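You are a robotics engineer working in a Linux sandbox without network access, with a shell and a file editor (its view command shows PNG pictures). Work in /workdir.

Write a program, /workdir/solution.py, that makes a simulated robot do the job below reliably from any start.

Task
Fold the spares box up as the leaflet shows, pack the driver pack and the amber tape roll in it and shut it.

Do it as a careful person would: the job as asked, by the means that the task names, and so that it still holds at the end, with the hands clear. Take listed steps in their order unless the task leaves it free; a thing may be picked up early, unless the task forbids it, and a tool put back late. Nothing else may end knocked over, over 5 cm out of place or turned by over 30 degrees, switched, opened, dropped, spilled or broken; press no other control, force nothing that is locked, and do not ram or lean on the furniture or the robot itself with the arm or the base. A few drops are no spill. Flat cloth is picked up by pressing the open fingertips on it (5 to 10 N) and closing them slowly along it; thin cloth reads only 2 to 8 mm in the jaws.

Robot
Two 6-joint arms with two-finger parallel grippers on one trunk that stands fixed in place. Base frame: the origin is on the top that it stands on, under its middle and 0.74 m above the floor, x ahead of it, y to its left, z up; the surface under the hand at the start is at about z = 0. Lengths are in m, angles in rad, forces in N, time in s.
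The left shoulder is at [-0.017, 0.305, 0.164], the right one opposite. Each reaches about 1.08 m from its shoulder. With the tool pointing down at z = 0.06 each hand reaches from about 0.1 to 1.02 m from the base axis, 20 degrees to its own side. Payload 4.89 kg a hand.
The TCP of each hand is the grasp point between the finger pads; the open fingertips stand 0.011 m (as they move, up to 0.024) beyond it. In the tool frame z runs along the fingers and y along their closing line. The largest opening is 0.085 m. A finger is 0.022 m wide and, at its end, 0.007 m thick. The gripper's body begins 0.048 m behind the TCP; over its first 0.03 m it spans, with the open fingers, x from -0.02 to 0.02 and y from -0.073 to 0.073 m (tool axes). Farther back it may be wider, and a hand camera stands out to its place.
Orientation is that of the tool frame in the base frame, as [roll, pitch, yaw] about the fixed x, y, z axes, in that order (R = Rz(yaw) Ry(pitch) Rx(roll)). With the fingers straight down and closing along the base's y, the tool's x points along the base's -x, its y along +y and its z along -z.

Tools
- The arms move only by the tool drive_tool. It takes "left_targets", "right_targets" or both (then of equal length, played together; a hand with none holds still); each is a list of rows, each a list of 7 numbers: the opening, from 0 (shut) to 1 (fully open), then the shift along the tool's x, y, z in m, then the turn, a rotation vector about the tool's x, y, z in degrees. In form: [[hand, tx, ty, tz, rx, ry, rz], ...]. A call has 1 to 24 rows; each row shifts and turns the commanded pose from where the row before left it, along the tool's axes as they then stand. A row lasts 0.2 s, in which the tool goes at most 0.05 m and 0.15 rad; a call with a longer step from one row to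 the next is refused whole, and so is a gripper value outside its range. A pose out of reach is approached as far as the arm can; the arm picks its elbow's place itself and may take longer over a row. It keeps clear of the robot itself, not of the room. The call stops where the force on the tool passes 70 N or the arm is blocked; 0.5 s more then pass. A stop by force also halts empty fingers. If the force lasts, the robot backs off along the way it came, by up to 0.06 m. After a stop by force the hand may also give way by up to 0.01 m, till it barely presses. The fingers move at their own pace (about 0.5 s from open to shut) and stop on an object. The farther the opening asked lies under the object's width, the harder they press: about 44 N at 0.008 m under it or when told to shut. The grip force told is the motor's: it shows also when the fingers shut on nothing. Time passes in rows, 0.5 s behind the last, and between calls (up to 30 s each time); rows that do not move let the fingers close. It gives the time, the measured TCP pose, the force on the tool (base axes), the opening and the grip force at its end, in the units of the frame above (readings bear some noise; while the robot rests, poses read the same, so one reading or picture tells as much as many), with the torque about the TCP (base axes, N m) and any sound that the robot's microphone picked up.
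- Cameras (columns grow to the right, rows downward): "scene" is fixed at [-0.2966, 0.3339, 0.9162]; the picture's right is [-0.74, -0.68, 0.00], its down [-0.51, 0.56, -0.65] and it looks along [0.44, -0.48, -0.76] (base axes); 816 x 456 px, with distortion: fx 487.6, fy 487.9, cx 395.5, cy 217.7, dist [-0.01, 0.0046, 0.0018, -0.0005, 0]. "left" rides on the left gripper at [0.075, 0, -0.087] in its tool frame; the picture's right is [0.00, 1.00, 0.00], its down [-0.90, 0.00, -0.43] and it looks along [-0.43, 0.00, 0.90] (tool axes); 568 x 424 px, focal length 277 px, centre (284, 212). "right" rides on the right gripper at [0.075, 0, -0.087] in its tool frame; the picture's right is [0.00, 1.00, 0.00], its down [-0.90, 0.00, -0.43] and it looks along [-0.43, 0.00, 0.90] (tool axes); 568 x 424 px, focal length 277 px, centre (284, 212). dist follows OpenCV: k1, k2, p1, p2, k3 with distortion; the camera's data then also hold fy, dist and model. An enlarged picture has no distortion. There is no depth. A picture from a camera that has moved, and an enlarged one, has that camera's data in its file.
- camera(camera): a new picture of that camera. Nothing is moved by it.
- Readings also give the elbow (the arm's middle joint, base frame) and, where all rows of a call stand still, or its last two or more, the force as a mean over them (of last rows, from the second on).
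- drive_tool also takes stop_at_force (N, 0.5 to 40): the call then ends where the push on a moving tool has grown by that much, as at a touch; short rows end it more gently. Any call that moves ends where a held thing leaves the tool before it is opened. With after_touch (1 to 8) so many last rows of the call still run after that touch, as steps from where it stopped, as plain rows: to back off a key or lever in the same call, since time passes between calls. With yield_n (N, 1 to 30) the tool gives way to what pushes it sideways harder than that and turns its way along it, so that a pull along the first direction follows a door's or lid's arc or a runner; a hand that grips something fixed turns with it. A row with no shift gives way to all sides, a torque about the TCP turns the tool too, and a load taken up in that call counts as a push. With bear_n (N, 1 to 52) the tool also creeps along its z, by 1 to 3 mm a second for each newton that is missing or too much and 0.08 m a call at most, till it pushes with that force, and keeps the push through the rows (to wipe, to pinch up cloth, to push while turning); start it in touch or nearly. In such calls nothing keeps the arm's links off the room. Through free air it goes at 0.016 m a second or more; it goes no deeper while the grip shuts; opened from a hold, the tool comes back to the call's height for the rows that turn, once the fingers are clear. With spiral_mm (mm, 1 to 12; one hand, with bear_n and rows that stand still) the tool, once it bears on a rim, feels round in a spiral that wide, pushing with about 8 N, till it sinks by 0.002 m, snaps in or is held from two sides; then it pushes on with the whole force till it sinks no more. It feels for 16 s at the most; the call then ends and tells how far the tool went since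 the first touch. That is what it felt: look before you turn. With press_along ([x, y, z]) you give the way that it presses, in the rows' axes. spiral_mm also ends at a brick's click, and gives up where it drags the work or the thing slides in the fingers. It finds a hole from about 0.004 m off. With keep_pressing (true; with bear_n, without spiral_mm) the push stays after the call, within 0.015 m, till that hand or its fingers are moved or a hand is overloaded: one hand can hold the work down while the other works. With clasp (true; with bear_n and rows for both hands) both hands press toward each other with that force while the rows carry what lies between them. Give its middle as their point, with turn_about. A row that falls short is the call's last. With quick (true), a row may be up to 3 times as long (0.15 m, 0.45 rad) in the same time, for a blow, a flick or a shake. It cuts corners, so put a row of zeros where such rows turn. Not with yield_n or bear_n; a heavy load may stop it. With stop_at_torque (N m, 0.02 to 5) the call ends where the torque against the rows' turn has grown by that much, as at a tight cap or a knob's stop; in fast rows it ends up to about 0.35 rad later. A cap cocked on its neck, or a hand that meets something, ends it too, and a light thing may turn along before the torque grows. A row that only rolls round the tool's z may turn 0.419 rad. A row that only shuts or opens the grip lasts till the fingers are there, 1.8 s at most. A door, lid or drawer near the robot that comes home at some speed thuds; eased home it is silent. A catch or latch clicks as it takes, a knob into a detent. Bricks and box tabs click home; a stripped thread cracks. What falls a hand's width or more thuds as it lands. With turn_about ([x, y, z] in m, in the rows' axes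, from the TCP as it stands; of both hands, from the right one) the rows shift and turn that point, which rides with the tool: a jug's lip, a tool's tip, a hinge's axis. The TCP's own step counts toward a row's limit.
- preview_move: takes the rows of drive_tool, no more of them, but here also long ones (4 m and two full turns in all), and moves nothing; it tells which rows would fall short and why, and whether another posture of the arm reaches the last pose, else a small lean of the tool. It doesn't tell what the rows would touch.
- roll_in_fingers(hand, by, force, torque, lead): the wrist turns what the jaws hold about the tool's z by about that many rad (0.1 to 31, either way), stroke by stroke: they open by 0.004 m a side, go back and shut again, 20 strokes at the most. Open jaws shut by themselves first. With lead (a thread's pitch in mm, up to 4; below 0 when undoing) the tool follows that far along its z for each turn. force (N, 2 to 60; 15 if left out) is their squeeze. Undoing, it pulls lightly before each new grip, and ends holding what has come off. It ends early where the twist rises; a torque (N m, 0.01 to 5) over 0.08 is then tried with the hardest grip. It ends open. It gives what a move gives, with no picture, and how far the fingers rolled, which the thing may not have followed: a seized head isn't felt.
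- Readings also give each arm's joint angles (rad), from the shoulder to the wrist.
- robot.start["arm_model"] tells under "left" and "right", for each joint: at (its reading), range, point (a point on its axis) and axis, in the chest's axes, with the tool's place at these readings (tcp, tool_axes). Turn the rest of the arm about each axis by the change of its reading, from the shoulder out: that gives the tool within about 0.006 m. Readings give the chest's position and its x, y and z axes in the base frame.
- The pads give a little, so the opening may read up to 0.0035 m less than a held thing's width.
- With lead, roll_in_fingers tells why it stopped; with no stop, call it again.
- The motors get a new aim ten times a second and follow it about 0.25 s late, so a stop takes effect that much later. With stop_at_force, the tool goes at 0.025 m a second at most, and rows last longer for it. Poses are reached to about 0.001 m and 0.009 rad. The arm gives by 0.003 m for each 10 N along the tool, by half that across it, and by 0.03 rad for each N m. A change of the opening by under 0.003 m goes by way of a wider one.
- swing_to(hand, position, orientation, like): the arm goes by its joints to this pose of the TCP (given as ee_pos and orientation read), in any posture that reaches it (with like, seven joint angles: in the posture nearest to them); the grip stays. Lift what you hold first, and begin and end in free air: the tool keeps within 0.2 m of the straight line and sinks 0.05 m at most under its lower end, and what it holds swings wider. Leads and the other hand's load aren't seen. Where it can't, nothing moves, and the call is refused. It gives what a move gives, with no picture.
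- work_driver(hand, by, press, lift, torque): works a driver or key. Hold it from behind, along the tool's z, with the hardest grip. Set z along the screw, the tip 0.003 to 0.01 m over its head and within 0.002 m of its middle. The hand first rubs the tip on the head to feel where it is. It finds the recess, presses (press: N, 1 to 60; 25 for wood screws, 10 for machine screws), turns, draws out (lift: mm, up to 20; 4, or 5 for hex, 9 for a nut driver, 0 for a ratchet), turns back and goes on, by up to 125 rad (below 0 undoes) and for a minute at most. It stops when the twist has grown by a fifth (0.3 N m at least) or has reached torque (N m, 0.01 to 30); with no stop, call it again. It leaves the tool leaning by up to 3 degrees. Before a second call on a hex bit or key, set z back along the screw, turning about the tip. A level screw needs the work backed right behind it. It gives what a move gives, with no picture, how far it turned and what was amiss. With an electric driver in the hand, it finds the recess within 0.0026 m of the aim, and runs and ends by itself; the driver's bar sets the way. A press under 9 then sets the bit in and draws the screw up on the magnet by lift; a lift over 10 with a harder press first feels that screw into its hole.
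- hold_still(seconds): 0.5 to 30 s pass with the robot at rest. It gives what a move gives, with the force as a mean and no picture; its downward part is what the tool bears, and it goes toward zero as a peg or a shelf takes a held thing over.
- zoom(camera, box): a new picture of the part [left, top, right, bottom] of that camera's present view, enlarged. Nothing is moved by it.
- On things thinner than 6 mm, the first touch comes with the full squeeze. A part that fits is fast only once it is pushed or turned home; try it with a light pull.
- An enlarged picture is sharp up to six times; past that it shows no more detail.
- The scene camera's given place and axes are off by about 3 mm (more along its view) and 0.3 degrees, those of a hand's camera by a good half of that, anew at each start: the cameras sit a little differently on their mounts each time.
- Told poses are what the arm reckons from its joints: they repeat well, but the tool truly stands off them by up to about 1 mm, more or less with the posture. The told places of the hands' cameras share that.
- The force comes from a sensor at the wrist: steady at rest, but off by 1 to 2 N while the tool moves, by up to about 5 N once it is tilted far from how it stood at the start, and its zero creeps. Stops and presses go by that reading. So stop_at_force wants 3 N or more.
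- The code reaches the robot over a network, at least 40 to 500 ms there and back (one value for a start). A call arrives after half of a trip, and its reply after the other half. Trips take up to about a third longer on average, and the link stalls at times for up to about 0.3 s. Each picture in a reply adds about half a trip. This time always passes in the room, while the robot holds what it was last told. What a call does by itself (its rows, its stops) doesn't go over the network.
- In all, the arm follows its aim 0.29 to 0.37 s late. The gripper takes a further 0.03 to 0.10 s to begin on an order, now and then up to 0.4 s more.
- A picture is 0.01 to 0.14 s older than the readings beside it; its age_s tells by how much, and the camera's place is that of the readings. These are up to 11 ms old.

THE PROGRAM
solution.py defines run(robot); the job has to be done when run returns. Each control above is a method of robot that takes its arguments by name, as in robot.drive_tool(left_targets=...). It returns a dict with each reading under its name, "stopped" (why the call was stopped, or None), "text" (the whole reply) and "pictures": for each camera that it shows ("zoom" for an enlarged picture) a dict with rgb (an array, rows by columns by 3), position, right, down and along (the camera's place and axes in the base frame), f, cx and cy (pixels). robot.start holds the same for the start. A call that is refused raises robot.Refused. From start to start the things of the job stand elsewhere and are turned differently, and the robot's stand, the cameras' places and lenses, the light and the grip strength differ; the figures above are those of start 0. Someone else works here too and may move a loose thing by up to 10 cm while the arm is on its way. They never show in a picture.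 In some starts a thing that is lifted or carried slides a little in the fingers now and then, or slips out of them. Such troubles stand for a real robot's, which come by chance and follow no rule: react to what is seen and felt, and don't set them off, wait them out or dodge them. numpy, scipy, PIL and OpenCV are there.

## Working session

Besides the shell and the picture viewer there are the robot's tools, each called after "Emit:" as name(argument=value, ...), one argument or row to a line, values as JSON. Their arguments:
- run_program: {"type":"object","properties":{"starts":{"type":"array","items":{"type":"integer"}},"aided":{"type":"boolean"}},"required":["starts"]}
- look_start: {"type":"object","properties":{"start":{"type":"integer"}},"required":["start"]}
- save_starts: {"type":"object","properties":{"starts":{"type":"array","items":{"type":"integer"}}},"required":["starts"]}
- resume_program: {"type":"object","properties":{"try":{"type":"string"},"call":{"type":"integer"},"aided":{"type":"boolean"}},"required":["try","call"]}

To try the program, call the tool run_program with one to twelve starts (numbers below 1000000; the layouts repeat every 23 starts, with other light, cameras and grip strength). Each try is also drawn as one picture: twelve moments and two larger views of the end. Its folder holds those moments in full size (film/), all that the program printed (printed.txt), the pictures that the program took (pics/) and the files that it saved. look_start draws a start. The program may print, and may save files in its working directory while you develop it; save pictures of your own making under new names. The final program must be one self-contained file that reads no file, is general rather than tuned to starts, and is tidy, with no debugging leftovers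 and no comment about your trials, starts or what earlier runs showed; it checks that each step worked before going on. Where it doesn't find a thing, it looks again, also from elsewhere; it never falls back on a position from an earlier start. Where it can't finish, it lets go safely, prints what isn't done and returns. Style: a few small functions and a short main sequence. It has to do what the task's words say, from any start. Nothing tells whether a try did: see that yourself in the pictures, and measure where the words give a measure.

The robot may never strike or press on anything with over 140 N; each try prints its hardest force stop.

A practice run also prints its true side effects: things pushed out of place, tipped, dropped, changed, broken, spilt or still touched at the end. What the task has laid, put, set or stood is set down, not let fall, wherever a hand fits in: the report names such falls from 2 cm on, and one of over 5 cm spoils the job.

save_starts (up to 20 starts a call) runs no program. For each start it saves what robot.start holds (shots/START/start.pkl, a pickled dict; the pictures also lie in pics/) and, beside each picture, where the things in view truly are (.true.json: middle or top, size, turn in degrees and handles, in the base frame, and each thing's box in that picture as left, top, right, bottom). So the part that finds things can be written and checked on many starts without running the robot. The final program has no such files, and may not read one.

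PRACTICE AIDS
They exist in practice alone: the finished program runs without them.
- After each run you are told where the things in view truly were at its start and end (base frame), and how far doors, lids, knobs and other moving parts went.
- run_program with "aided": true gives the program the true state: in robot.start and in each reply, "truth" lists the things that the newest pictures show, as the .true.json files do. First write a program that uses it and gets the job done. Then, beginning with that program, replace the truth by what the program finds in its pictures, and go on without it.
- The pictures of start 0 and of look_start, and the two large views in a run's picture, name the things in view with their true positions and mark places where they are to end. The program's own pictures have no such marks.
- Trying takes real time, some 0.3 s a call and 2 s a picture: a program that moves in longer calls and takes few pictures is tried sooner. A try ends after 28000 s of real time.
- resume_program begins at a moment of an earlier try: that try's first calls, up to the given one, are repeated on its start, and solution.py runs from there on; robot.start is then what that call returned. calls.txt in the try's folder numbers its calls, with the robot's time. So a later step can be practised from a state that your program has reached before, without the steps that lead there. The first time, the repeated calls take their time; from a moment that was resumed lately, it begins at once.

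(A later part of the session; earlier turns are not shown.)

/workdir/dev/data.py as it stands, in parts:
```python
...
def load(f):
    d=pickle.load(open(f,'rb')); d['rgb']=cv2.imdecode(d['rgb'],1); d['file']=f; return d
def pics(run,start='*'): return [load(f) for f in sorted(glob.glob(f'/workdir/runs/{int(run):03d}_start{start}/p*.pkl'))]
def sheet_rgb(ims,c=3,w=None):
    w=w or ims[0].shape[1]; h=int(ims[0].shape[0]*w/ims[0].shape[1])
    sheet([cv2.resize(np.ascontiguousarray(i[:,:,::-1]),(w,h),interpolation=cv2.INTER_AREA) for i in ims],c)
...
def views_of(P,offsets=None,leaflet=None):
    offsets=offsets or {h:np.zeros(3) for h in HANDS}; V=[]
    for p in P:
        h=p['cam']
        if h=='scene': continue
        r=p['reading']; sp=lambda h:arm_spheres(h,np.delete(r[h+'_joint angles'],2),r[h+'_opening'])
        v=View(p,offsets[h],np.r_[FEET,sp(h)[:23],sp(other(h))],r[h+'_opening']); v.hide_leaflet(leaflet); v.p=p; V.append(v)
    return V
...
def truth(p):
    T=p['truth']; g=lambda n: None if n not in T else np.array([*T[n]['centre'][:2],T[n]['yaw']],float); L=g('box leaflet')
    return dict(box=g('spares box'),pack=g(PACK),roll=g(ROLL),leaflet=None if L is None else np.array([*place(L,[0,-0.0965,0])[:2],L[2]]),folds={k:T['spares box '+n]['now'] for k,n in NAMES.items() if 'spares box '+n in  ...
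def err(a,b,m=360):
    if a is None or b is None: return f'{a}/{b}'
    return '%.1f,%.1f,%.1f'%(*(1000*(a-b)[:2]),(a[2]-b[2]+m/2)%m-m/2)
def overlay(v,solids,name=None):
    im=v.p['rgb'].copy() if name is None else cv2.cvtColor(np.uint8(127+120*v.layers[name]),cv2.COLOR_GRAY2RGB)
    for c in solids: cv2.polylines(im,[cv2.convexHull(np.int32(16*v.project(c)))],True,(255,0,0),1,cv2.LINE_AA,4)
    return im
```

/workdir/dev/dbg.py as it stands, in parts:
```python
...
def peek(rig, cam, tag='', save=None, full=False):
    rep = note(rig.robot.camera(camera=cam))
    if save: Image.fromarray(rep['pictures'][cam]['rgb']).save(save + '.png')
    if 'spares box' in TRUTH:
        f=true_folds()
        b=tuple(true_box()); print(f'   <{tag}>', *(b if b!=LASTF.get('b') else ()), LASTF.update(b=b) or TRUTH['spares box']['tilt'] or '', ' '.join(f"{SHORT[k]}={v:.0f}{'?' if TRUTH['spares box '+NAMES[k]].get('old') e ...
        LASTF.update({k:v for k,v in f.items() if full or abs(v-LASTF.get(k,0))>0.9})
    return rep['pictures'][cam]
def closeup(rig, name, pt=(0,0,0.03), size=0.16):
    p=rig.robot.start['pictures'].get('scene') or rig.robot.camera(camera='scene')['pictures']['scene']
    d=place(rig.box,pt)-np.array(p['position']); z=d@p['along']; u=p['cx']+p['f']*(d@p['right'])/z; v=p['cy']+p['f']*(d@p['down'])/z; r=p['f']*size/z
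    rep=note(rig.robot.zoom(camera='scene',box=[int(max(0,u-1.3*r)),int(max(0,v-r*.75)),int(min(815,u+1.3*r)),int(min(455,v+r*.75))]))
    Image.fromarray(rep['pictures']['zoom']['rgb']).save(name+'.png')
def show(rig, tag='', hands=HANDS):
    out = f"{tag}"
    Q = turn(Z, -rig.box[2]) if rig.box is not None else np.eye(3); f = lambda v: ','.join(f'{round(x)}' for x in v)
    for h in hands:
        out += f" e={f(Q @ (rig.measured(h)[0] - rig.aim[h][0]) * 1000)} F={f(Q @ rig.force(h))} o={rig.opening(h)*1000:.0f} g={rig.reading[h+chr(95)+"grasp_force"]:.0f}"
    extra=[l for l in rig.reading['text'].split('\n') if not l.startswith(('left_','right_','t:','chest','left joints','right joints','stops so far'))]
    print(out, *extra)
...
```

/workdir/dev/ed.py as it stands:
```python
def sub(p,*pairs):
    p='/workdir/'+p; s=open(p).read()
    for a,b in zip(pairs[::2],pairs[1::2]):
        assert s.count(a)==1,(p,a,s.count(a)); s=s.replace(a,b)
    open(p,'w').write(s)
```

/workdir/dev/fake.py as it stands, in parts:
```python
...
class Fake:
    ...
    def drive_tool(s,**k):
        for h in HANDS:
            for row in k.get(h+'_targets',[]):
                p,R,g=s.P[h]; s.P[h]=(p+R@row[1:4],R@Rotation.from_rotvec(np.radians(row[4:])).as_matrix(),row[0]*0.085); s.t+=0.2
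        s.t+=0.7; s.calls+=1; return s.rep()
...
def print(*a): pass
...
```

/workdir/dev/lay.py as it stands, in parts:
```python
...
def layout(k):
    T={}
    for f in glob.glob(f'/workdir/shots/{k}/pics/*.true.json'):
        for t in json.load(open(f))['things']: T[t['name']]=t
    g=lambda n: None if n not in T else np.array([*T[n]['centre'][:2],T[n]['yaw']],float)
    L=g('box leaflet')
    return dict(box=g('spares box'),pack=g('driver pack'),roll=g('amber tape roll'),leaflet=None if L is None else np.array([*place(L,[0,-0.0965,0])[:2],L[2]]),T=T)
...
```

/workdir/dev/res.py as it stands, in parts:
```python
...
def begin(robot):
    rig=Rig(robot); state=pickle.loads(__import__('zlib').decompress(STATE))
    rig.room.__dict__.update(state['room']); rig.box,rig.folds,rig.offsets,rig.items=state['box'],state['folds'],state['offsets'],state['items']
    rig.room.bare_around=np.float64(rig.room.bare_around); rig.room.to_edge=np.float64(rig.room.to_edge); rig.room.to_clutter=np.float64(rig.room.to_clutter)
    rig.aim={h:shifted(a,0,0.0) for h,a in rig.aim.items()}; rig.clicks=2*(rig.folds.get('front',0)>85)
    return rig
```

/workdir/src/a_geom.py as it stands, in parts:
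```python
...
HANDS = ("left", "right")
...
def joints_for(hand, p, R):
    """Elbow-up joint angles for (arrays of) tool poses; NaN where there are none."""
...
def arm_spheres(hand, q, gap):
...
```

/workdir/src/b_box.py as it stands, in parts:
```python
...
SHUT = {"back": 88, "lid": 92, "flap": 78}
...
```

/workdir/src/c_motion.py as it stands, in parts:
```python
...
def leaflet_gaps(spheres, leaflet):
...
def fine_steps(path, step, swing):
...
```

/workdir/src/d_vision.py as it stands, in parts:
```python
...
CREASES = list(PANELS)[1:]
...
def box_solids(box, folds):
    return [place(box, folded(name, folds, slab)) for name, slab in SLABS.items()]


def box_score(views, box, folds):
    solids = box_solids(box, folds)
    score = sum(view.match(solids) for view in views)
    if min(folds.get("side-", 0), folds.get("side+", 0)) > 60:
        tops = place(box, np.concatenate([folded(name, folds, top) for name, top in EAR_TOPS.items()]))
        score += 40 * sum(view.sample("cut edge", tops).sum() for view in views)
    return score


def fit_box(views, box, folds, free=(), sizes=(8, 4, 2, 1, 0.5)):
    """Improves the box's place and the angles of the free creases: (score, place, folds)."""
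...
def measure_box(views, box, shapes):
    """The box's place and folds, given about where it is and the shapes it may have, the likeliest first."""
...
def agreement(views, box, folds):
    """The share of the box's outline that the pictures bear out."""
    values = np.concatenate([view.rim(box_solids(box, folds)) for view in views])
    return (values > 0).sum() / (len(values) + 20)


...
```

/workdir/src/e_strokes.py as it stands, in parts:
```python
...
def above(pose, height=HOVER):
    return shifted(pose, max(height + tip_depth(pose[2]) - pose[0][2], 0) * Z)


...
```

View /workdir/tmp/a.png

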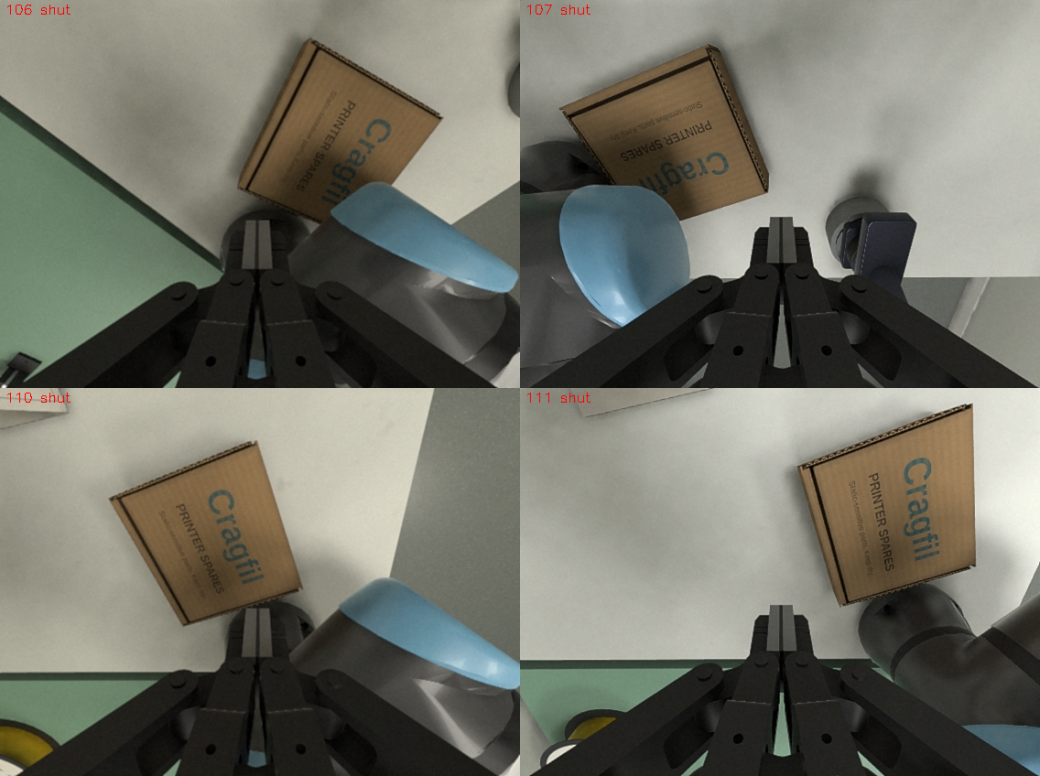

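```bash
cd /workdir/dev && cat > v6.py <<'E'
from data import *
P=pics(111,74)
for a in (106,110,114):
    p=P[a]; V=views_of(P[a:a+2],p['offsets'],p['leaflet']); T=truth(P[a+1]); 
    print('prior',p['box'],{k:round(p['folds'][k]) for k in ('back','lid','flap','wing-','wing+','back ear-','back ear+')},'true',T['box'])
    before=P[a-2]['folds']; shapes=[p['folds'],before,{n:(before.get(n,0)+p['folds'].get(n,0))/2 for n in CREASES}]
    box,folds=measure_box(V,p['box'],shapes); print(box,{k:round(v) for k,v in folds.items()},box_score(V,box,folds),agreement(V,box,folds))
    f2={**folds,**SHUT,'wing-':92,'wing+':92}; s,b2,_=fit_box(V,p['box'],f2); print('   shut',b2,box_score(V,b2,f2),agreement(V,b2,f2))
    s,b3,f3=fit_box(V,b2,f2,['lid']); print('   lid free',b3,f3['lid'],box_score(V,b3,f3))
    if a==106: sheet_rgb([overlay(v,box_solids(b,f),'card') for b,f in ((box,folds),(b2,f2)) for v in V],2)
E
python3 v6.py
```

```text
prior [  0.126   0.243 109.575] {'back': 88, 'lid': 92, 'flap': 78, 'wing-': 92, 'wing+': 98, 'back ear-': 88, 'back ear+': 90} true [  0.133   0.245 109.   ]
[  0.126   0.243 109.375] {'front': 90, 'rim': 90, 'inner': 89, 'back': 95, 'lid': 78, 'flap': 75, 'wing-': 92, 'side-': 90, 'front ear-': 90, 'back ear-': 88, 'wing+': 98, 'side+': 90, 'front ear+': 90, 'back ear+': 90} 43036.81 0.9476372924648787
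   shut [  0.131   0.245 109.375] 41926.19 0.9972383319524993
   lid free [  0.131   0.245 109.375] 92.0 41926.19
prior [  0.126   0.243 109.375] {'back': 88, 'lid': 92, 'flap': 78, 'wing-': 92, 'wing+': 98, 'back ear-': 88, 'back ear+': 90} true [  0.133   0.245 109.   ]
[  0.127   0.244 109.375] {'front': 90, 'rim': 90, 'inner': 89, 'back': 95, 'lid': 78, 'flap': 75, 'wing-': 92, 'side-': 90, 'front ear-': 90, 'back ear-': 88, 'wing+': 98, 'side+': 90, 'front ear+': 90, 'back ear+': 90} 48874.637 0.965792610250298
   shut [  0.131   0.245 109.375] 48196.203 0.9976294891549129
   lid free [  0.131   0.245 109.375] 92.0 48196.203
prior [  0.127   0.244 109.375] {'back': 88, 'lid': 92, 'flap': 78, 'wing-': 92, 'wing+': 98, 'back ear-': 88, 'back ear+': 90} true [  0.133   0.245 109.   ]
[  0.126   0.245 109.175] {'front': 90, 'rim': 90, 'inner': 89, 'back': 95, 'lid': 84, 'flap': 75, 'wing-': 92, 'side-': 90, 'front ear-': 90, 'back ear-': 88, 'wing+': 98, 'side+': 90, 'front ear+': 90, 'back ear+': 90} 39751.73 0.9723922385727308
   shut [  0.131   0.246 109.575] 39110.566 0.997167868177137
   lid free [  0.131   0.246 109.175] 92.0 39134.188
```

View /workdir/tmp/a.png

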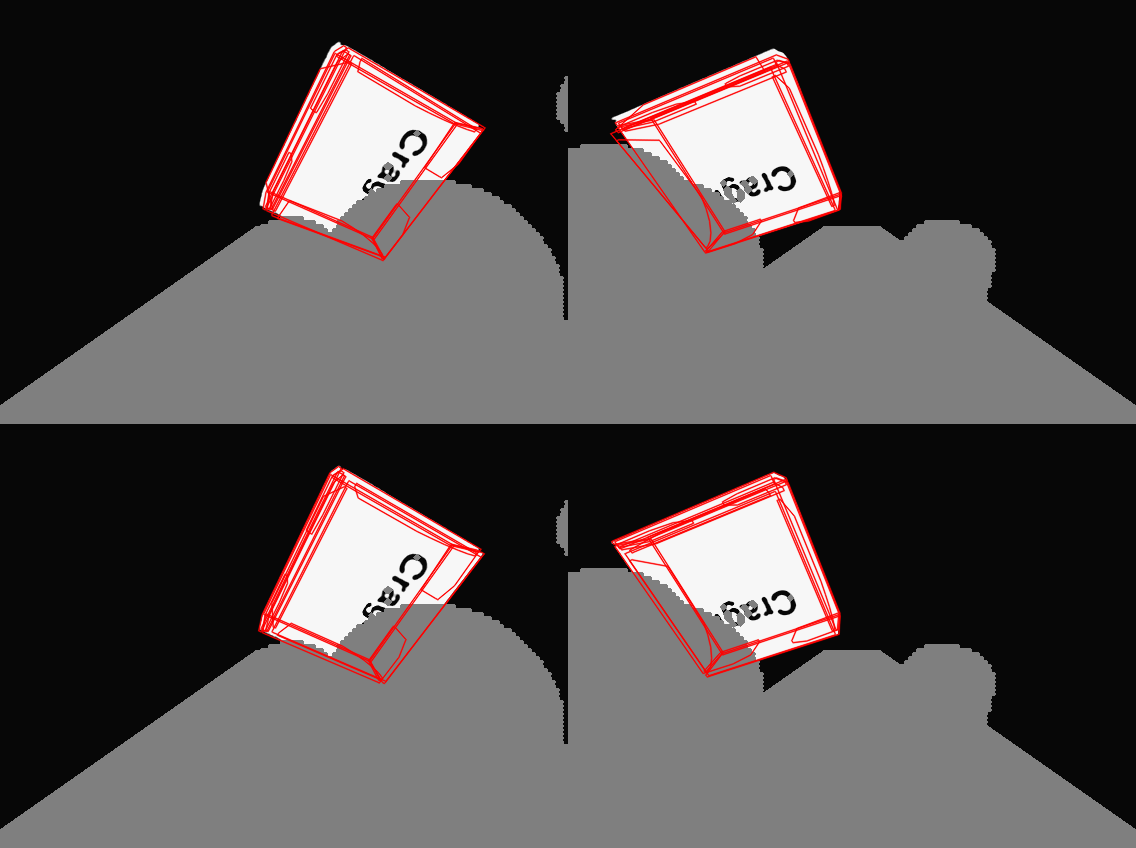

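```bash
cd /workdir/dev && python3 - <<'E'
from ed import sub
sub('src/d_vision.py','''folds.get("side+", 0)) > 60:''','''folds.get("side+", 0)) > 60 > folds.get("back", 0):''')
E
cat > v7.py <<'E'
from data import *
import os
for d in sorted(glob.glob('/workdir/runs/1[01][17]_*')+glob.glob('/workdir/runs/09[78]_*')):
    F=sorted(glob.glob(d+'/p[0-9]*.pkl'))
    if len(F)<6: continue
    P=[load(f) for f in F[-4:]]
    if P[-1]['tag']!='shut' or P[-1]['folds'].get('lid',0)<80: continue
    p=P[2]; V=views_of(P[2:],p['offsets'],p['leaflet']); T=truth(P[3])
    before=P[0]['folds']; shapes=[p['folds'],before,{n:(before.get(n,0)+p['folds'].get(n,0))/2 for n in CREASES}]
    box,folds=measure_box(V,p['box'],shapes); print(os.path.basename(d),err(box,T['box']),folds['back'],folds['lid'],T['folds'].get('back'),T['folds'].get('lid'),round(agreement(V,box,folds),3))
E
python3 v7.py; python3 v6.py | grep -v prior | cut -c1-100; cat at; cat dbg.py
```

```text
097_start10 -0.1,-0.7,-0.1 88 92.0 87.5 92.1 0.998
097_start11 2.1,0.8,-0.4 88 92.0 87.5 91.7 0.998
097_start12 1.8,0.2,-0.1 88 92.0 87.5 92.2 0.998
097_start17 -0.4,0.7,0.4 88 92.0 87.5 92.1 0.995
097_start24 -1.4,-0.6,-0.2 88 92.0 87.5 92.1 0.998
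097_start3 -0.0,-0.8,-0.4 88 92.0 87.5 91.8 0.986
097_start6 -1.0,0.9,-0.3 88 92.0 87.5 91.6 0.998
097_start8 1.2,-0.0,-0.7 89.5 89.5 87.5 92.2 0.995
098_start18 1.7,0.3,0.2 88 92.0 87.5 92.1 0.998
098_start23 2.1,-1.6,0.1 88 92.75 87.5 92.1 0.998
098_start32 0.9,0.8,0.4 88 92.0 87.5 91.8 0.997
098_start36 2.2,1.5,0.3 88 92.0 87.5 92.6 0.967
098_start44 1.1,-0.3,-0.0 88 92.0 87.5 91.8 0.998
107_start1 -2.6,-0.4,0.2 89.75 87.25 87.4 91.7 0.993
107_start39 0.5,-0.4,-0.5 88 92.0 7.9 91.8 0.997
107_start48 0.2,0.1,0.6 88 92.0 87.5 92.3 0.998
107_start49 0.6,-0.9,0.6 88 92.0 7.5 91.6 0.994
107_start50 0.3,0.1,0.5 88 92.0 87.5 91.7 0.998
107_start53 1.6,0.4,0.3 88.75 88.0 87.5 91.5 0.997
107_start60 -0.9,-2.5,-0.0 88 92.0 87.4 91.5 0.997
107_start61 -1.8,0.9,-0.7 88 92.0 8.8 91.4 0.998
107_start65 -0.8,0.5,-0.0 88 92.0 87.5 92.1 0.998
111_start69 -1.9,1.1,-0.0 88 92.0 87.6 92.7 0.996
111_start70 0.2,-0.1,0.0 88 92.0 87.5 91.7 0.997
111_start71 -0.9,0.1,-0.3 88 92.0 87.5 91.7 0.998
111_start72 0.4,1.3,0.3 88 92.0 87.5 92.0 0.993
111_start73 -0.4,-0.1,-0.4 88 89.75 87.5 91.9 0.992
111_start74 -1.9,1.0,0.2 88 92.0 87.5 92.6 0.997
111_start75 -0.9,-0.9,-0.3 88 92.0 87.5 91.8 0.982
111_start76 -1.5,1.9,0.1 88 92.0 87.5 91.5 0.996
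111_start77 -2.4,1.4,-0.2 88 92.0 87.5 91.8 0.998
111_start78 1.0,0.2,0.4 88 92.0 87.5 91.7 0.995
111_start79 -0.7,0.4,0.0 88 92.0 87.5 91.7 0.998
111_start80 -0.1,-0.5,-0.1 88 92.0 87.5 92.0 0.998
[  0.131   0.245 109.375] {'side-': 90, 'side+': 90, 'front ear-': 90, 'front ear+': 90, 'back ear-'
   shut [  0.131   0.245 109.375] 41893.207500000004 0.9972383319524993
   lid free [  0.131   0.245 109.375] 92.0 41893.207500000004
[  0.131   0.245 109.375] {'front': 90, 'rim': 90, 'inner': 89, 'back': 88, 'lid': 92, 'flap': 78, '
   shut [  0.131   0.245 109.375] 48042.192500000005 0.9976297700876985
   lid free [  0.131   0.245 109.375] 92.0 48042.192500000005
[  0.131   0.246 109.175] {'front': 90, 'rim': 90, 'inner': 89, 'back': 88, 'lid': 92, 'flap': 78, '
   shut [  0.131   0.246 109.175] 38952.277500000004 0.997420686097498
   lid free [  0.131   0.246 109.175] 92.0 38952.277500000004
#!/bin/bash
# at run start tag [n]: state before the n-th occurrence of a step
cd /workdir/dev; d=$(printf "../runs/%03d_start$2" $1)
p=$(grep -E "^# |<t=" $d/log.txt | grep -B1 -m${4:-1} -F "# $3" | grep "<t=" | tail -1 | sed 's/.* p\([0-9]*\) .*/\1/'); python3 st.py $1 $2 $p


# ---- development aids
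import builtins, time, pickle
from PIL import Image
np.set_printoptions(precision=4, suppress=True, linewidth=200)
def print(*a):
    with open('log.txt', 'a') as f: builtins.print(*a, file=f)
TRUTH = {}
NAMES = {'side-':'left side','side+':'right side','front ear-':'left front ear','front ear+':'right front ear','back ear-':'left back ear','back ear+':'right back ear','front':'front wall','rim':'wall top','inner':'inner wall','back':'back wall','lid':'lid','wing-':'left lid wing','wing+':'right lid wing','flap':'lid flap'}
SHORT = dict(zip(NAMES,'S- S+ FE- FE+ BE- BE+ FR RIM IN BK LID W- W+ FL'.split()))
def note(rep):
    for t in TRUTH.values(): t['old']=1
    for t in rep.get('truth') or []: TRUTH[t['name']] = dict(t)
    return rep
def true_folds():
    return {k: TRUTH['spares box '+n]['now'] for k, n in NAMES.items() if 'spares box '+n in TRUTH}
def true_box():
    t = TRUTH['spares box']; return np.array([*t['centre'][:2], t['yaw']])
def true_leaflet():
    t = TRUTH.get('box leaflet')
    return None if t is None else np.array([*place((*t['centre'][:2], t['yaw']), [0, -0.0965, 0])[:2], t['yaw']])
LASTF={}
def peek(rig, cam, tag='', save=None, full=False):
    rep = note(rig.robot.camera(camera=cam))
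    if save: Image.fromarray(rep['pictures'][cam]['rgb']).save(save + '.png')
    if 'spares box' in TRUTH:
        f=true_folds()
        b=tuple(true_box()); print(f'   <{tag}>', *(b if b!=LASTF.get('b') else ()), LASTF.update(b=b) or TRUTH['spares box']['tilt'] or '', ' '.join(f"{SHORT[k]}={v:.0f}{'?' if TRUTH['spares box '+NAMES[k]].get('old') else ''}" for k, v in f.items() if full or abs(v-LASTF.get(k,0)) > 0.9))
        LASTF.update({k:v for k,v in f.items() if full or abs(v-LASTF.get(k,0))>0.9})
    return rep['pictures'][cam]
def closeup(rig, name, pt=(0,0,0.03), size=0.16):
    p=rig.robot.start['pictures'].get('scene') or rig.robot.camera(camera='scene')['pictures']['scene']
    d=place(rig.box,pt)-np.array(p['position']); z=d@p['along']; u=p['cx']+p['f']*(d@p['right'])/z; v=p['cy']+p['f']*(d@p['down'])/z; r=p['f']*size/z
    rep=note(rig.robot.zoom(camera='scene',box=[int(max(0,u-1.3*r)),int(max(0,v-r*.75)),int(min(815,u+1.3*r)),int(min(455,v+r*.75))]))
    Image.fromarray(rep['pictures']['zoom']['rgb']).save(name+'.png')
def show(rig, tag='', hands=HANDS):
    out = f"{tag}"
    Q = turn(Z, -rig.box[2]) if rig.box is not None else np.eye(3); f = lambda v: ','.join(f'{round(x)}' for x in v)
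    for h in hands:
        out += f" e={f(Q @ (rig.measured(h)[0] - rig.aim[h][0]) * 1000)} F={f(Q @ rig.force(h))} o={rig.opening(h)*1000:.0f} g={rig.reading[h+chr(95)+"grasp_force"]:.0f}"
    extra=[l for l in rig.reading['text'].split('\n') if not l.startswith(('left_','right_','t:','chest','left joints','right joints','stops so far'))]
    print(out, *extra)
RIGS=[]
NSHOT=[0]
def keep(rig, cam, tag=''):
    rep=note(rig.robot.camera(camera=cam)); pic=dict(rep['pictures'][cam]); out=dict(pic)
    out['rgb']=cv2.imencode('.png',pic['rgb'])[1]; out['cam']=cam; out['tag']=tag
    out['reading']={k:v for k,v in rig.reading.items() if k not in ('pictures','text','truth')}; out['truth']={k:dict(v) for k,v in TRUTH.items()}; out['folds']=dict(rig.folds); out['box']=rig.box
    pickle.dump(out,open(f'p{NSHOT[0]:03d}.pkl','wb')); NSHOT[0]+=1
    return pic
```

```bash
cd /workdir && dev/at 111 71 shut && cat > dev/t3.py <<'E'

def _run(robot):
    rig=begin(robot); show(rig,'start'); closeup(rig,'c0',(0,-0.08,0.05),0.06); peek(rig,'left',save='l0'); peek(rig,'right',save='r0')
    for k in range(8):
        rig.reading=robot.drive_tool(left_targets=[[0,*(rig.aim['left'][1].T@(0.002*Z)),0,0,0]]); show(rig,k,['left'])
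    closeup(rig,'c1',(0,-0.08,0.05),0.06)
E
dev/b spy state res t3
```

```text
432 1053.5 s camera shut [  0.377   0.274 147.897] {'side-': 90, 'side+': 90, 'front ear-': 90, 'front ear+': 90, 'back ear-': 90, 'back ear+': 90, 'front': 90, 'rim': 90, 'inner': 89, 'wing-': 91, 'wing+': 94, 'flap': 66, 'back': 6}
```

Emit:
resume_program(
  try="111_start71",
  call=444,
  aided=true,
)

```text
start 71: the program ran to its end; ended at 1098 s after 14 calls; force stops 0; side effects: spares box lid is still touched; picture: runs/112_start71/film.png
truly, at the start (base frame, m): spares box middle [0.153, -0.072, 0.002], turned 175.0 degrees; driver pack middle [0.117, 0.243, 0.009], turned 83.0 degrees; spares box inside top [0.153, -0.074, 0.003], turned 175.0 degrees; amber tape roll middle [0.315, 0.096, 0.008], turned -173.0 degrees; box leaflet middle [0.545, -0.066, 0.133], turned -89.0 degrees; spares box left side middle [0.264, -0.083, 0.002], turned to 0.0 degrees (shut 90.0, open 0.0); spares box left back ear middle [0.254, -0.189, 0.002], turned to 0.0 degrees (shut 90.0, open 0.0); spares box left front ear middle [0.274, 0.025, 0.002], turned to -0.0 degrees (shut 90.0, open 0.0); spares box left lid wing middle [0.234, -0.293, 0.002], turned to 0.0 degrees (shut 90.0, open 0.0)
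truly, at the end (base frame, m): spares box middle [0.378, 0.276, 0.002], turned 148.0 degrees; driver pack middle [0.349, 0.285, 0.012], turned 147.0 degrees; amber tape roll middle [0.413, 0.254, 0.011], turned 164.0 degrees; spares box wall top middle [0.42, 0.343, 0.052], turned to 91.2 degrees (shut 90.0, open 0.0); spares box lid middle [0.369, 0.261, 0.096], turned to 55.0 degrees (shut 90.0, open 0.0); spares box front wall middle [0.422, 0.345, 0.027], turned to 89.4 degrees (shut 90.0, open 0.0); spares box back wall middle [0.335, 0.207, 0.027], turned to 90.5 degrees (shut 90.0, open 0.0); spares box right lid wing middle [0.308, 0.316, 0.082], turned to 92.6 degrees (shut 90.0, open 0.0); spares box left lid wing middle [0.446, 0.229, 0.082], turned to 90.1 degrees (shut 90.0, open 0.0); spares box left side middle [0.452, 0.23, 0.027], turned to 89.5 degrees (shut 90.0, open 0.0); spares box right side middle [0.305, 0.322, 0.027], turned to 89.5 degrees (shut 90.0, open 0.0); box leaflet middle [0.545, -0.066, 0.133], turned -89.0 degrees
truly, parts that move: spares box left side turns from 90 (shut) to 0 (open) degrees: 0 at the start, 0 to 144.3 on the way, 89.5 at the end; spares box left back ear turns from 90 (shut) to 0 (open) degrees: 0 at the start, -22.6 to 149.6 on the way, 90 at the end; spares box left front ear turns from 90 (shut) to 0 (open) degrees: -0 at the start, -22.7 to 139.7 on the way, 90.8 at the end; spares box left lid wing turns from 90 (shut) to 0 (open) degrees: 0 at the start, 0 to 158.8 on the way, 90.1 at the end; spares box back wall turns from 90 (shut) to 0 (open) degrees: -0 at the start, -0.3 to 90.5 on the way, 90.5 at the end; spares box right side turns from 90 (shut) to 0 (open) degrees: 0 at the start, 0 to 140.9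 on the way, 89.5 at the end; spares box front wall turns from 90 (shut) to 0 (open) degrees: -0 at the start, -0.1 to 90.5 on the way, 89.4 at the end; spares box right back ear turns from 90 (shut) to 0 (open) degrees: 0 at the start, -13 to 151.6 on the way, 90 at the end
```

```bash
cd /workdir && cut -c1-400 runs/112_start71/log.txt; cat dev/m.py; cd runs/112_start71 && ls
```

```text
start e=0,0,0 F=1,-4,23 o=0 g=14 e=0,0,0 F=0,0,2 o=0 g=14
   <> 0.379 0.276 148.0  S-=90 S+=90 FE-=91? FE+=91? BE-=90? BE+=90? FR=90 RIM=91 IN=88? BK=90 LID=54 W-=90? W+=93? FL=68?
   <>  
0 e=0,0,0 F=2,-4,18 o=0 g=14
1 e=0,0,0 F=1,-5,12 o=0 g=14
2 e=0,1,1 F=-1,-3,8 o=0 g=14
3 e=0,2,1 F=-1,-2,4 o=0 g=14
4 e=1,3,2 F=0,0,1 o=0 g=14
5 e=1,4,4 F=0,0,0 o=0 g=17
6 e=1,3,6 F=0,0,0 o=0 g=18
7 e=1,3,8 F=0,0,0 o=0 g=17
end t 1096.6 cpu 2
#!/usr/bin/env python3
"""montage: m.py [-c cols] [-w width] files... -> tmp/a.png ; names without / are taken from the newest run"""
import sys,glob,os
from PIL import Image, ImageDraw
a=sys.argv[1:]; cols=2; W=None; run=sorted(glob.glob('/workdir/runs/*'),key=lambda p:int(os.path.basename(p).split('_')[0]))[-1]
while a and a[0][0]=='-':
    if a[0]=='-c': cols=int(a[1])
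    if a[0]=='-w': W=int(a[1])
    if a[0]=='-r': run=glob.glob(f'/workdir/runs/{int(a[1]):03d}_*')[0]
    a=a[2:]
fs=[]
for x in a:
    fs+=sorted(glob.glob(x if x[0]=='/' else os.path.join(run,x if x.endswith('g') else x+'.png')))
ims=[Image.open(f).convert('RGB') for f in fs]
if W: ims=[i.resize((W,int(i.height*W/i.width)),Image.LANCZOS) for i in ims]
w=max(i.width for i in ims); h=max(i.height for i in ims)
out=Image.new('RGB',(w*min(cols,len(ims)),h*((len(ims)+cols-1)//cols)))
for k,(i,f) in enumerate(zip(ims,fs)):
    ImageDraw.Draw(i).text((3,3),os.path.basename(os.path.dirname(f))[:14]+' '+os.path.basename(f)[:-4],fill=(255,0,0)); out.paste(i,((k%cols)*w,(k//cols)*h))
out.save('/workdir/tmp/a.png'); print(run,len(fs),out.size)
c0.png
c1.png
calls.txt
film
film.png
l0.png
log.txt
p000.pkl
p001.pkl
p002.pkl
p003.pkl
pics
printed.txt
r0.png
solution.py
```

```bash
cd /workdir/dev && python3 - <<'E'
from data import *
P=pics(111,77)
print([(i,p['tag'],*p['truth']['box leaflet']['centre'][:2]) for i,p in enumerate(P) if not p['truth']['box leaflet'].get('old')])
E
grep -v "^#" ../runs/111_start77/log.txt | cut -c1-90 | head -50
```

```text
[(0, 'survey', 0.516, -0.133), (1, 'survey', 0.516, -0.133), (2, 'survey', 0.516, -0.133), (3, 'survey', 0.516, -0.133), (4, 'survey', 0.516, -0.133), (5, 'survey', 0.516, -0.133), (12, 'carry driver pack', 0.516, -0.133), (13, 'carry driver pack', 0.516, -0.133), (14, 'carry amber tape roll', 0.516, -0.133), (15, 'carry amber tape roll', 0.516, -0.133), (18, 'carry amber tape roll', 0.516, -0.133), (19, 'carry amber tape roll', 0.516, -0.133), (20, 'side-', 0.516, -0.133), (21, 'side-', 0.516, -0.133), (24, 'slide', 0.516, -0.133), (25, 'slide', 0.516, -0.133), (28, 'side+', 0.516, -0.133), (29, 'side+', 0.516, -0.133), (40, 'back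 ear-', 0.516, -0.133), (41, 'back ear-', 0.516, -0.133), (56, 'wing-', 0.516, -0.133), (57, 'wing-', 0.516, -0.133), (60, 'wing+', 0.516, -0.133), (61, 'wing+', 0.516, -0.133), (64, 'slide', 0.516, -0.133), (65, 'slide', 0.516, -0.133), (72, 'loosen', 0.516, -0.133), (73, 'loosen', 0.516, -0.133), (76, 'carry driver pack', 0.516, -0.133), (80, 'carry amber tape roll', 0.516, -0.133)]
   <t=77 p11 0.092,-0.157,168 n=2 a=0.99> e=1.8,0.4,-0.2 
   <pack p11> [  0.143   0.139 -14.   ] 2.2,-0.5,0.0
   <roll p11> [ 0.288  0.037 17.2  ] 0.7,1.2,-55.8
leaflet [  0.422  -0.104 253.6  ] -0.2,-1.9,0.6 walls [-1.  1.] x -0.11 0.73 clutter 2321 
   <plan> left [  0.143   0.139 -14.   ] [  0.5    0.38 -14.  ] lean 0
   <pack p12> [  0.147   0.14  -14.4  ] -1.5,-2.4,-0.4
   <pack p13> [  0.501   0.382 -12.8  ] -1.5,-2.4,1.2
   <plan> right [0.288 0.037 0.   ] [ 0.4  -0.46 17.2 ] lean 0
   <roll p14> [  0.29    0.036 -12.   ] 0.3,-1.0,-85.0
   <roll p15> [ 0.401 -0.46   1.6  ] -0.0,-1.0,89.6
   <goal> [  0.238   0.074 167.8  ]
   <t=189 p19 0.213,0.026,167 n=2 a=0.99> e=1.8,0.2,0.0 
   <t=262 p23 0.213,0.026,167 n=2 a=0.96> e=2.0,-0.7,-0.4 S-=86/86 FE-=-10/0 BE-=-10/0
   <goal> [  0.252   0.006 158.406]
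   <t=303 p27 0.251,0.007,158 n=2 a=0.97> e=1.6,-0.3,-0.6 
   <t=383 p31 0.253,0.006,159 n=2 a=0.96> e=1.4,0.1,0.0 S+=84/85
   <t=429 p35 0.253,0.006,159 n=2 a=0.98> e=1.4,0.1,0.0 FE-=82/80
   <t=475 p39 0.253,0.007,159 n=2 a=0.98> e=2.5,0.0,0.0 FE+=84/82
   <t=521 p43 0.253,0.006,159 n=2 a=1.00> e=1.8,0.3,-0.2 BE-=88/90
   <t=567 p47 0.254,0.006,159 n=2 a=1.00> e=0.9,-0.0,-0.2 BE+=90/88
   <t=647 p51 0.254,0.006,159 n=2 a=1.00> e=1.7,-0.8,-0.4 S-=82/83 FR=28/28 RIM=46/44
    ! t=701 left  heard: click, click 
   <t=712 p55 0.255,0.008,159 n=2 a=1.00> e=1.6,-0.4,0.0 S-=90/90 S+=90/90 FE-=90/90 FE+=9
   <t=769 p59 0.253,0.008,159 n=2 a=1.00> e=1.9,-0.6,0.0 W-=97/99
   <t=832 p63 0.262,0.005,157 n=2 a=1.00> e=0.6,-0.0,0.4 W+=91/92
   <goal> [  0.286   0.079 175.824]
   <t=862 p67 0.286,0.080,176 n=2 a=1.00> e=1.4,-0.8,-0.4 
   <t=910 p71 0.284,0.083,176 n=2 a=1.00> e=1.7,-0.8,0.0 FL=0/71
   <t=945 p75 0.285,0.081,175 n=2 a=1.00> e=2.0,-0.2,0.4 BK=9/8 LID=-3/0 W-=91/93 FL=69/72
   <plan> left [  0.501   0.382 -12.8  ] [  0.253   0.076 355.424] lean 0
   <pack p76> [  0.501   0.382 -14.4  ] -1.5,-2.4,-0.4
   <pack p77> [  0.258   0.079 174.2  ] -4.7,-3.4,-0.8
   <t=992 p79 0.286,0.082,175 n=2 a=1.00> e=1.1,-0.7,0.2 
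   <plan> right [ 0.401 -0.46   0.   ] [  0.326   0.078 175.224] lean 0
   <plan> right [ 0.401 -0.46   0.   ] [  0.326   0.078 175.224] lean 0
   <roll p80> [ 0.401 -0.46   9.6  ] -0.0,-1.0,-82.4
   <roll p83> [0.324 0.08  6.8  ] -0.9,-2.0,-80.2
   <t=1043 p85 0.286,0.081,175 n=2 a=1.00> e=1.4,0.3,0.2 
   <t=1116 p89 0.287,0.086,175 n=2 a=1.00> e=2.3,-0.8,0.0 BK=88/89 LID=92/92 FL=88/72
end t 1115.7 cpu 72
```

View /workdir/runs/111_start77/film.png

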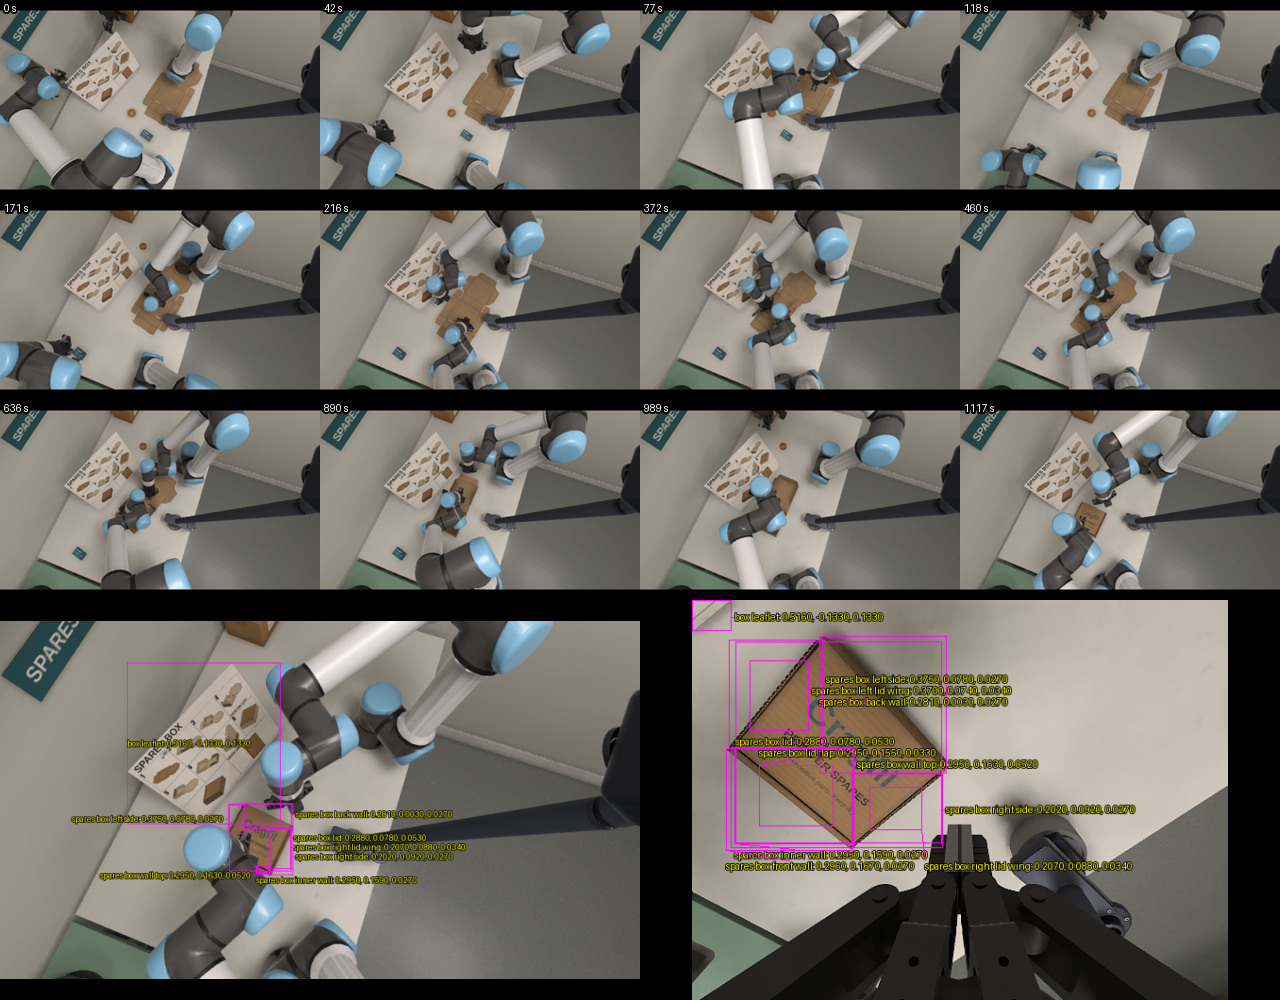

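Emit:
save_starts(
  starts=[77,100,123,146,169,192,215,238,69,74,80,76,92,97,103,99,115,120,126,122],
)

```text
shots/77: start.pkl, pics/000_scene.true.json, pics/000_right.true.json, pics/000_left.true.json
shots/100: start.pkl, pics/000_scene.true.json, pics/000_right.true.json, pics/000_left.true.json
shots/123: start.pkl, pics/000_scene.true.json, pics/000_right.true.json, pics/000_left.true.json
shots/146: start.pkl, pics/000_scene.true.json, pics/000_right.true.json, pics/000_left.true.json
shots/169: start.pkl, pics/000_scene.true.json, pics/000_right.true.json, pics/000_left.true.json
shots/192: start.pkl, pics/000_scene.true.json, pics/000_right.true.json, pics/000_left.true.json
shots/215: start.pkl, pics/000_scene.true.json, pics/000_right.true.json, pics/000_left.true.json
shots/238: start.pkl, pics/000_scene.true.json, pics/000_right.true.json, pics/000_left.true.json
shots/69: start.pkl, pics/000_scene.true.json, pics/000_right.true.json, pics/000_left.true.json
shots/74: start.pkl, pics/000_scene.true.json, pics/000_right.true.json, pics/000_left.true.json
shots/80: start.pkl, pics/000_scene.true.json, pics/000_right.true.json, pics/000_left.true.json
shots/76: start.pkl, pics/000_scene.true.json, pics/000_right.true.json, pics/000_left.true.json
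shots/92: start.pkl, pics/000_scene.true.json, pics/000_right.true.json, pics/000_left.true.json
shots/97: start.pkl, pics/000_scene.true.json, pics/000_right.true.json, pics/000_left.true.json
shots/103: start.pkl, pics/000_scene.true.json, pics/000_right.true.json, pics/000_left.true.json
shots/99: start.pkl, pics/000_scene.true.json, pics/000_right.true.json, pics/000_left.true.json
shots/115: start.pkl, pics/000_scene.true.json, pics/000_right.true.json, pics/000_left.true.json
shots/120: start.pkl, pics/000_scene.true.json, pics/000_right.true.json, pics/000_left.true.json
shots/126: start.pkl, pics/000_scene.true.json, pics/000_right.true.json, pics/000_left.true.json
shots/122: start.pkl, pics/000_scene.true.json, pics/000_right.true.json, pics/000_left.true.json
```

```bash
cd /workdir/dev && cat lay.py | head -40; ls ../shots/77 ../shots/77/pics
```

```text
import sys,json,glob,pickle; sys.path.insert(0,'/workdir')
import numpy as np, cv2
src=''.join(open(f).read() for f in sorted(glob.glob('/workdir/src/*.py'))); exec(compile(src,'src','exec'))
def layout(k):
    T={}
    for f in glob.glob(f'/workdir/shots/{k}/pics/*.true.json'):
        for t in json.load(open(f))['things']: T[t['name']]=t
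    g=lambda n: None if n not in T else np.array([*T[n]['centre'][:2],T[n]['yaw']],float)
    L=g('box leaflet')
    return dict(box=g('spares box'),pack=g('driver pack'),roll=g('amber tape roll'),leaflet=None if L is None else np.array([*place(L,[0,-0.0965,0])[:2],L[2]]),T=T)
S=230
def px(p): return np.round(np.c_[(0.75-np.atleast_2d(p)[:,1])*S,(0.75-np.atleast_2d(p)[:,0])*S]).astype(np.int32)
def draw(l,k='',extra=()):
    im=np.full((int(1.15*S),int(1.5*S),3),255,np.uint8)
    if l['box'] is not None:
        for n in PANELS: cv2.fillPoly(im,[px(place(l['box'],PANELS[n][3]))],(90,140,190) if n!='floor' else (50,100,150))
    for b,c in extra:
        for n in PANELS: cv2.polylines(im,[px(place(b,PANELS[n][3]))],True,c)
    for c,r in (((0.06,0.42),0.075),((0.06,-0.42),0.075),((0,0),0.05)): cv2.circle(im,tuple(px(np.array(c))[0].tolist()),int(r*S),(80,80,80),1)
    if l['leaflet'] is not None: cv2.polylines(im,[px(place(l['leaflet'],[[-.21,0,0],[.21,0,0],[.21,.195,0],[-.21,.195,0]]))],True,(0,0,255))
    if l['pack'] is not None: cv2.fillPoly(im,[px(place(l['pack'],[[-.036,-.023,0],[.036,-.023,0],[.036,.023,0],[-.036,.023,0]]))],(128,128,0))
    if l['roll'] is not None: cv2.circle(im,tuple(px(l['roll'][:2])[0].tolist()),int(.027*S),(0,140,255),-1)
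    cv2.putText(im,str(k),(5,20),0,0.6,(0,0,0)); im[0]=0; im[:,0]=0
    return im
def sheet(ims,c=6):
    ims=list(ims)+[np.zeros_like(ims[0])]*(-len(ims)%c)
    cv2.imwrite('/workdir/tmp/a.png',np.vstack([np.hstack(ims[i:i+c]) for i in range(0,len(ims),c)]))
if __name__=='__main__':
    sheet([draw(layout(k),k) for k in range(23)],5)
../shots/77:
pics
start.pkl

../shots/77/pics:
000_left.json
000_left.png
000_left.true.json
000_right.json
000_right.png
000_right.true.json
000_scene.json
000_scene.png
000_scene.true.json
```

```bash
cd /workdir/dev && cat > s2.py <<'E'
from lay import *
import os
np.set_printoptions(precision=3,suppress=True)
for k in sorted(map(int,os.listdir('../shots')),key=lambda k:(k%23,k)):
    s=pickle.load(open(f'../shots/{k}/start.pkl','rb')); L=layout(k)['leaflet']
    if L is None: continue
    out=f'{k%23} {k}'; worst=1
    for h in HANDS:
        p=np.array(s[h+'_ee_pos']); R=Rotation.from_euler('xyz',s[h+'_orientation']).as_matrix()
        path=fine_steps([(p,R,0.085),above((p,R,0.085),0.41)],0.01,1)
        g=[float(leaflet_gaps(arm_spheres(h,joints_for(h,a,b),0.085 if i<8 else 0),L)) for i,(a,b,c) in enumerate([(p,R,0)]+path)]
        out+=f' | {p} yaw {np.degrees(np.arctan2(R[1,0],R[0,0])):.0f} {g[0]:.3f} {min(g):.3f}@{np.argmin(g)}'; worst=min(worst,min(g))
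    if worst<0.05: print(out)
E
python3 s2.py; ls ../shots | wc -l; python3 m.py -c 2 -w 700 /workdir/shots/77/pics/000_scene.png /workdir/shots/77/pics/000_left.png
```

```text
0 0 | [ 0.474 -0.02   0.261] yaw 180 -0.012 -0.012@0 | [ 0.53  -0.578  0.237] yaw 180 0.156 0.156@0
0 69 | [ 0.471 -0.053  0.264] yaw -180 -0.012 -0.012@0 | [ 0.478 -0.532  0.298] yaw -180 0.156 0.156@0
0 115 | [ 0.474 -0.028  0.301] yaw -180 0.023 0.023@0 | [ 0.456 -0.452  0.239] yaw 180 0.060 0.060@0
2 2 | [0.382 0.658 0.331] yaw 180 0.292 0.292@0 | [ 0.574 -0.18   0.305] yaw -180 0.034 0.034@0
3 3 | [0.674 0.407 0.234] yaw -180 0.164 0.164@0 | [ 0.549 -0.115  0.286] yaw 180 0.044 0.044@0
5 5 | [ 0.387 -0.03   0.271] yaw -180 0.048 0.048@0 | [ 0.454 -0.523  0.263] yaw -180 0.174 0.174@0
5 74 | [ 0.561 -0.012  0.238] yaw 180 0.027 0.027@0 | [ 0.543 -0.536  0.273] yaw 180 0.185 0.185@0
7 76 | [0.559 0.034 0.265] yaw -180 0.016 0.016@0 | [ 0.531 -0.475  0.233] yaw -180 0.067 0.067@0
7 99 | [ 0.56  -0.03   0.326] yaw 180 0.049 0.049@0 | [ 0.517 -0.583  0.327] yaw -180 0.197 0.197@0
7 122 | [ 0.56  -0.022  0.241] yaw 180 -0.003 -0.003@0 | [ 0.545 -0.457  0.249] yaw 180 0.053 0.053@0
8 8 | [0.556 0.071 0.267] yaw 180 0.045 0.045@0 | [ 0.565 -0.403  0.292] yaw 180 0.018 0.018@0
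8 77 | [0.644 0.064 0.255] yaw 180 -0.012 -0.012@0 | [ 0.52  -0.371  0.285] yaw 180 0.008 0.008@0
8 100 | [0.553 0.091 0.314] yaw -180 0.076 0.076@0 | [ 0.455 -0.328  0.24 ] yaw 180 0.030 0.030@0
8 123 | [0.545 0.131 0.325] yaw 180 0.099 0.099@0 | [ 0.494 -0.412  0.315] yaw 180 0.040 0.040@0
8 146 | [0.542 0.146 0.255] yaw -180 0.074 0.074@0 | [ 0.576 -0.341  0.3  ] yaw -180 0.023 0.023@0
8 169 | [0.548 0.118 0.319] yaw 180 0.090 0.090@0 | [ 0.581 -0.409  0.259] yaw -180 0.018 0.018@0
8 192 | [0.55  0.114 0.31 ] yaw 180 0.083 0.083@0 | [ 0.519 -0.334  0.313] yaw 180 0.036 0.036@0
8 238 | [0.557 0.073 0.32 ] yaw 180 0.073 0.073@0 | [ 0.49  -0.404  0.321] yaw -180 0.045 0.045@0
9 9 | [0.315 0.769 0.327] yaw 180 0.242 0.242@0 | [ 0.561 -0.005  0.311] yaw 180 0.033 0.033@0
10 10 | [0.636 0.118 0.239] yaw 180 0.017 0.017@0 | [ 0.556 -0.379  0.264] yaw -180 -0.004 -0.004@0
11 11 | [0.561 0.014 0.304] yaw -180 0.027 0.027@0 | [ 0.441 -0.418  0.329] yaw 180 0.055 0.055@0
11 80 | [0.559 0.052 0.339] yaw 180 0.072 0.072@0 | [ 0.524 -0.463  0.295] yaw 180 0.023 0.023@0
11 103 | [0.558 0.057 0.269] yaw 180 0.034 0.034@0 | [ 0.441 -0.471  0.287] yaw -180 0.013 0.013@0
11 1000 | [ 0.474 -0.025  0.242] yaw 180 0.003 0.003@0 | [ 0.557 -0.465  0.286] yaw 180 0.044 0.044@0
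12 12 | [0.175 0.816 0.313] yaw 180 0.248 0.248@0 | [0.474 0.023 0.272] yaw -180 0.012 0.012@0
13 1002 | [ 0.474 -0.034  0.254] yaw -180 0.022 0.022@0 | [ 0.512 -0.507  0.327] yaw -180 0.150 0.150@0
19 19 | [0.523 0.35  0.266] yaw -180 0.272 0.272@0 | [ 0.609 -0.206  0.321] yaw 180 0.045 0.045@0
21 21 | [0.633 0.06  0.26 ] yaw -180 0.067 0.067@0 | [ 0.474 -0.428  0.263] yaw -180 0.031 0.031@0
22 22 | [0.521 0.209 0.261] yaw 180 0.094 0.094@0 | [ 0.565 -0.184  0.267] yaw 180 0.041 0.041@0
51
/workdir/runs/112_start71 2 (1400, 522)
```

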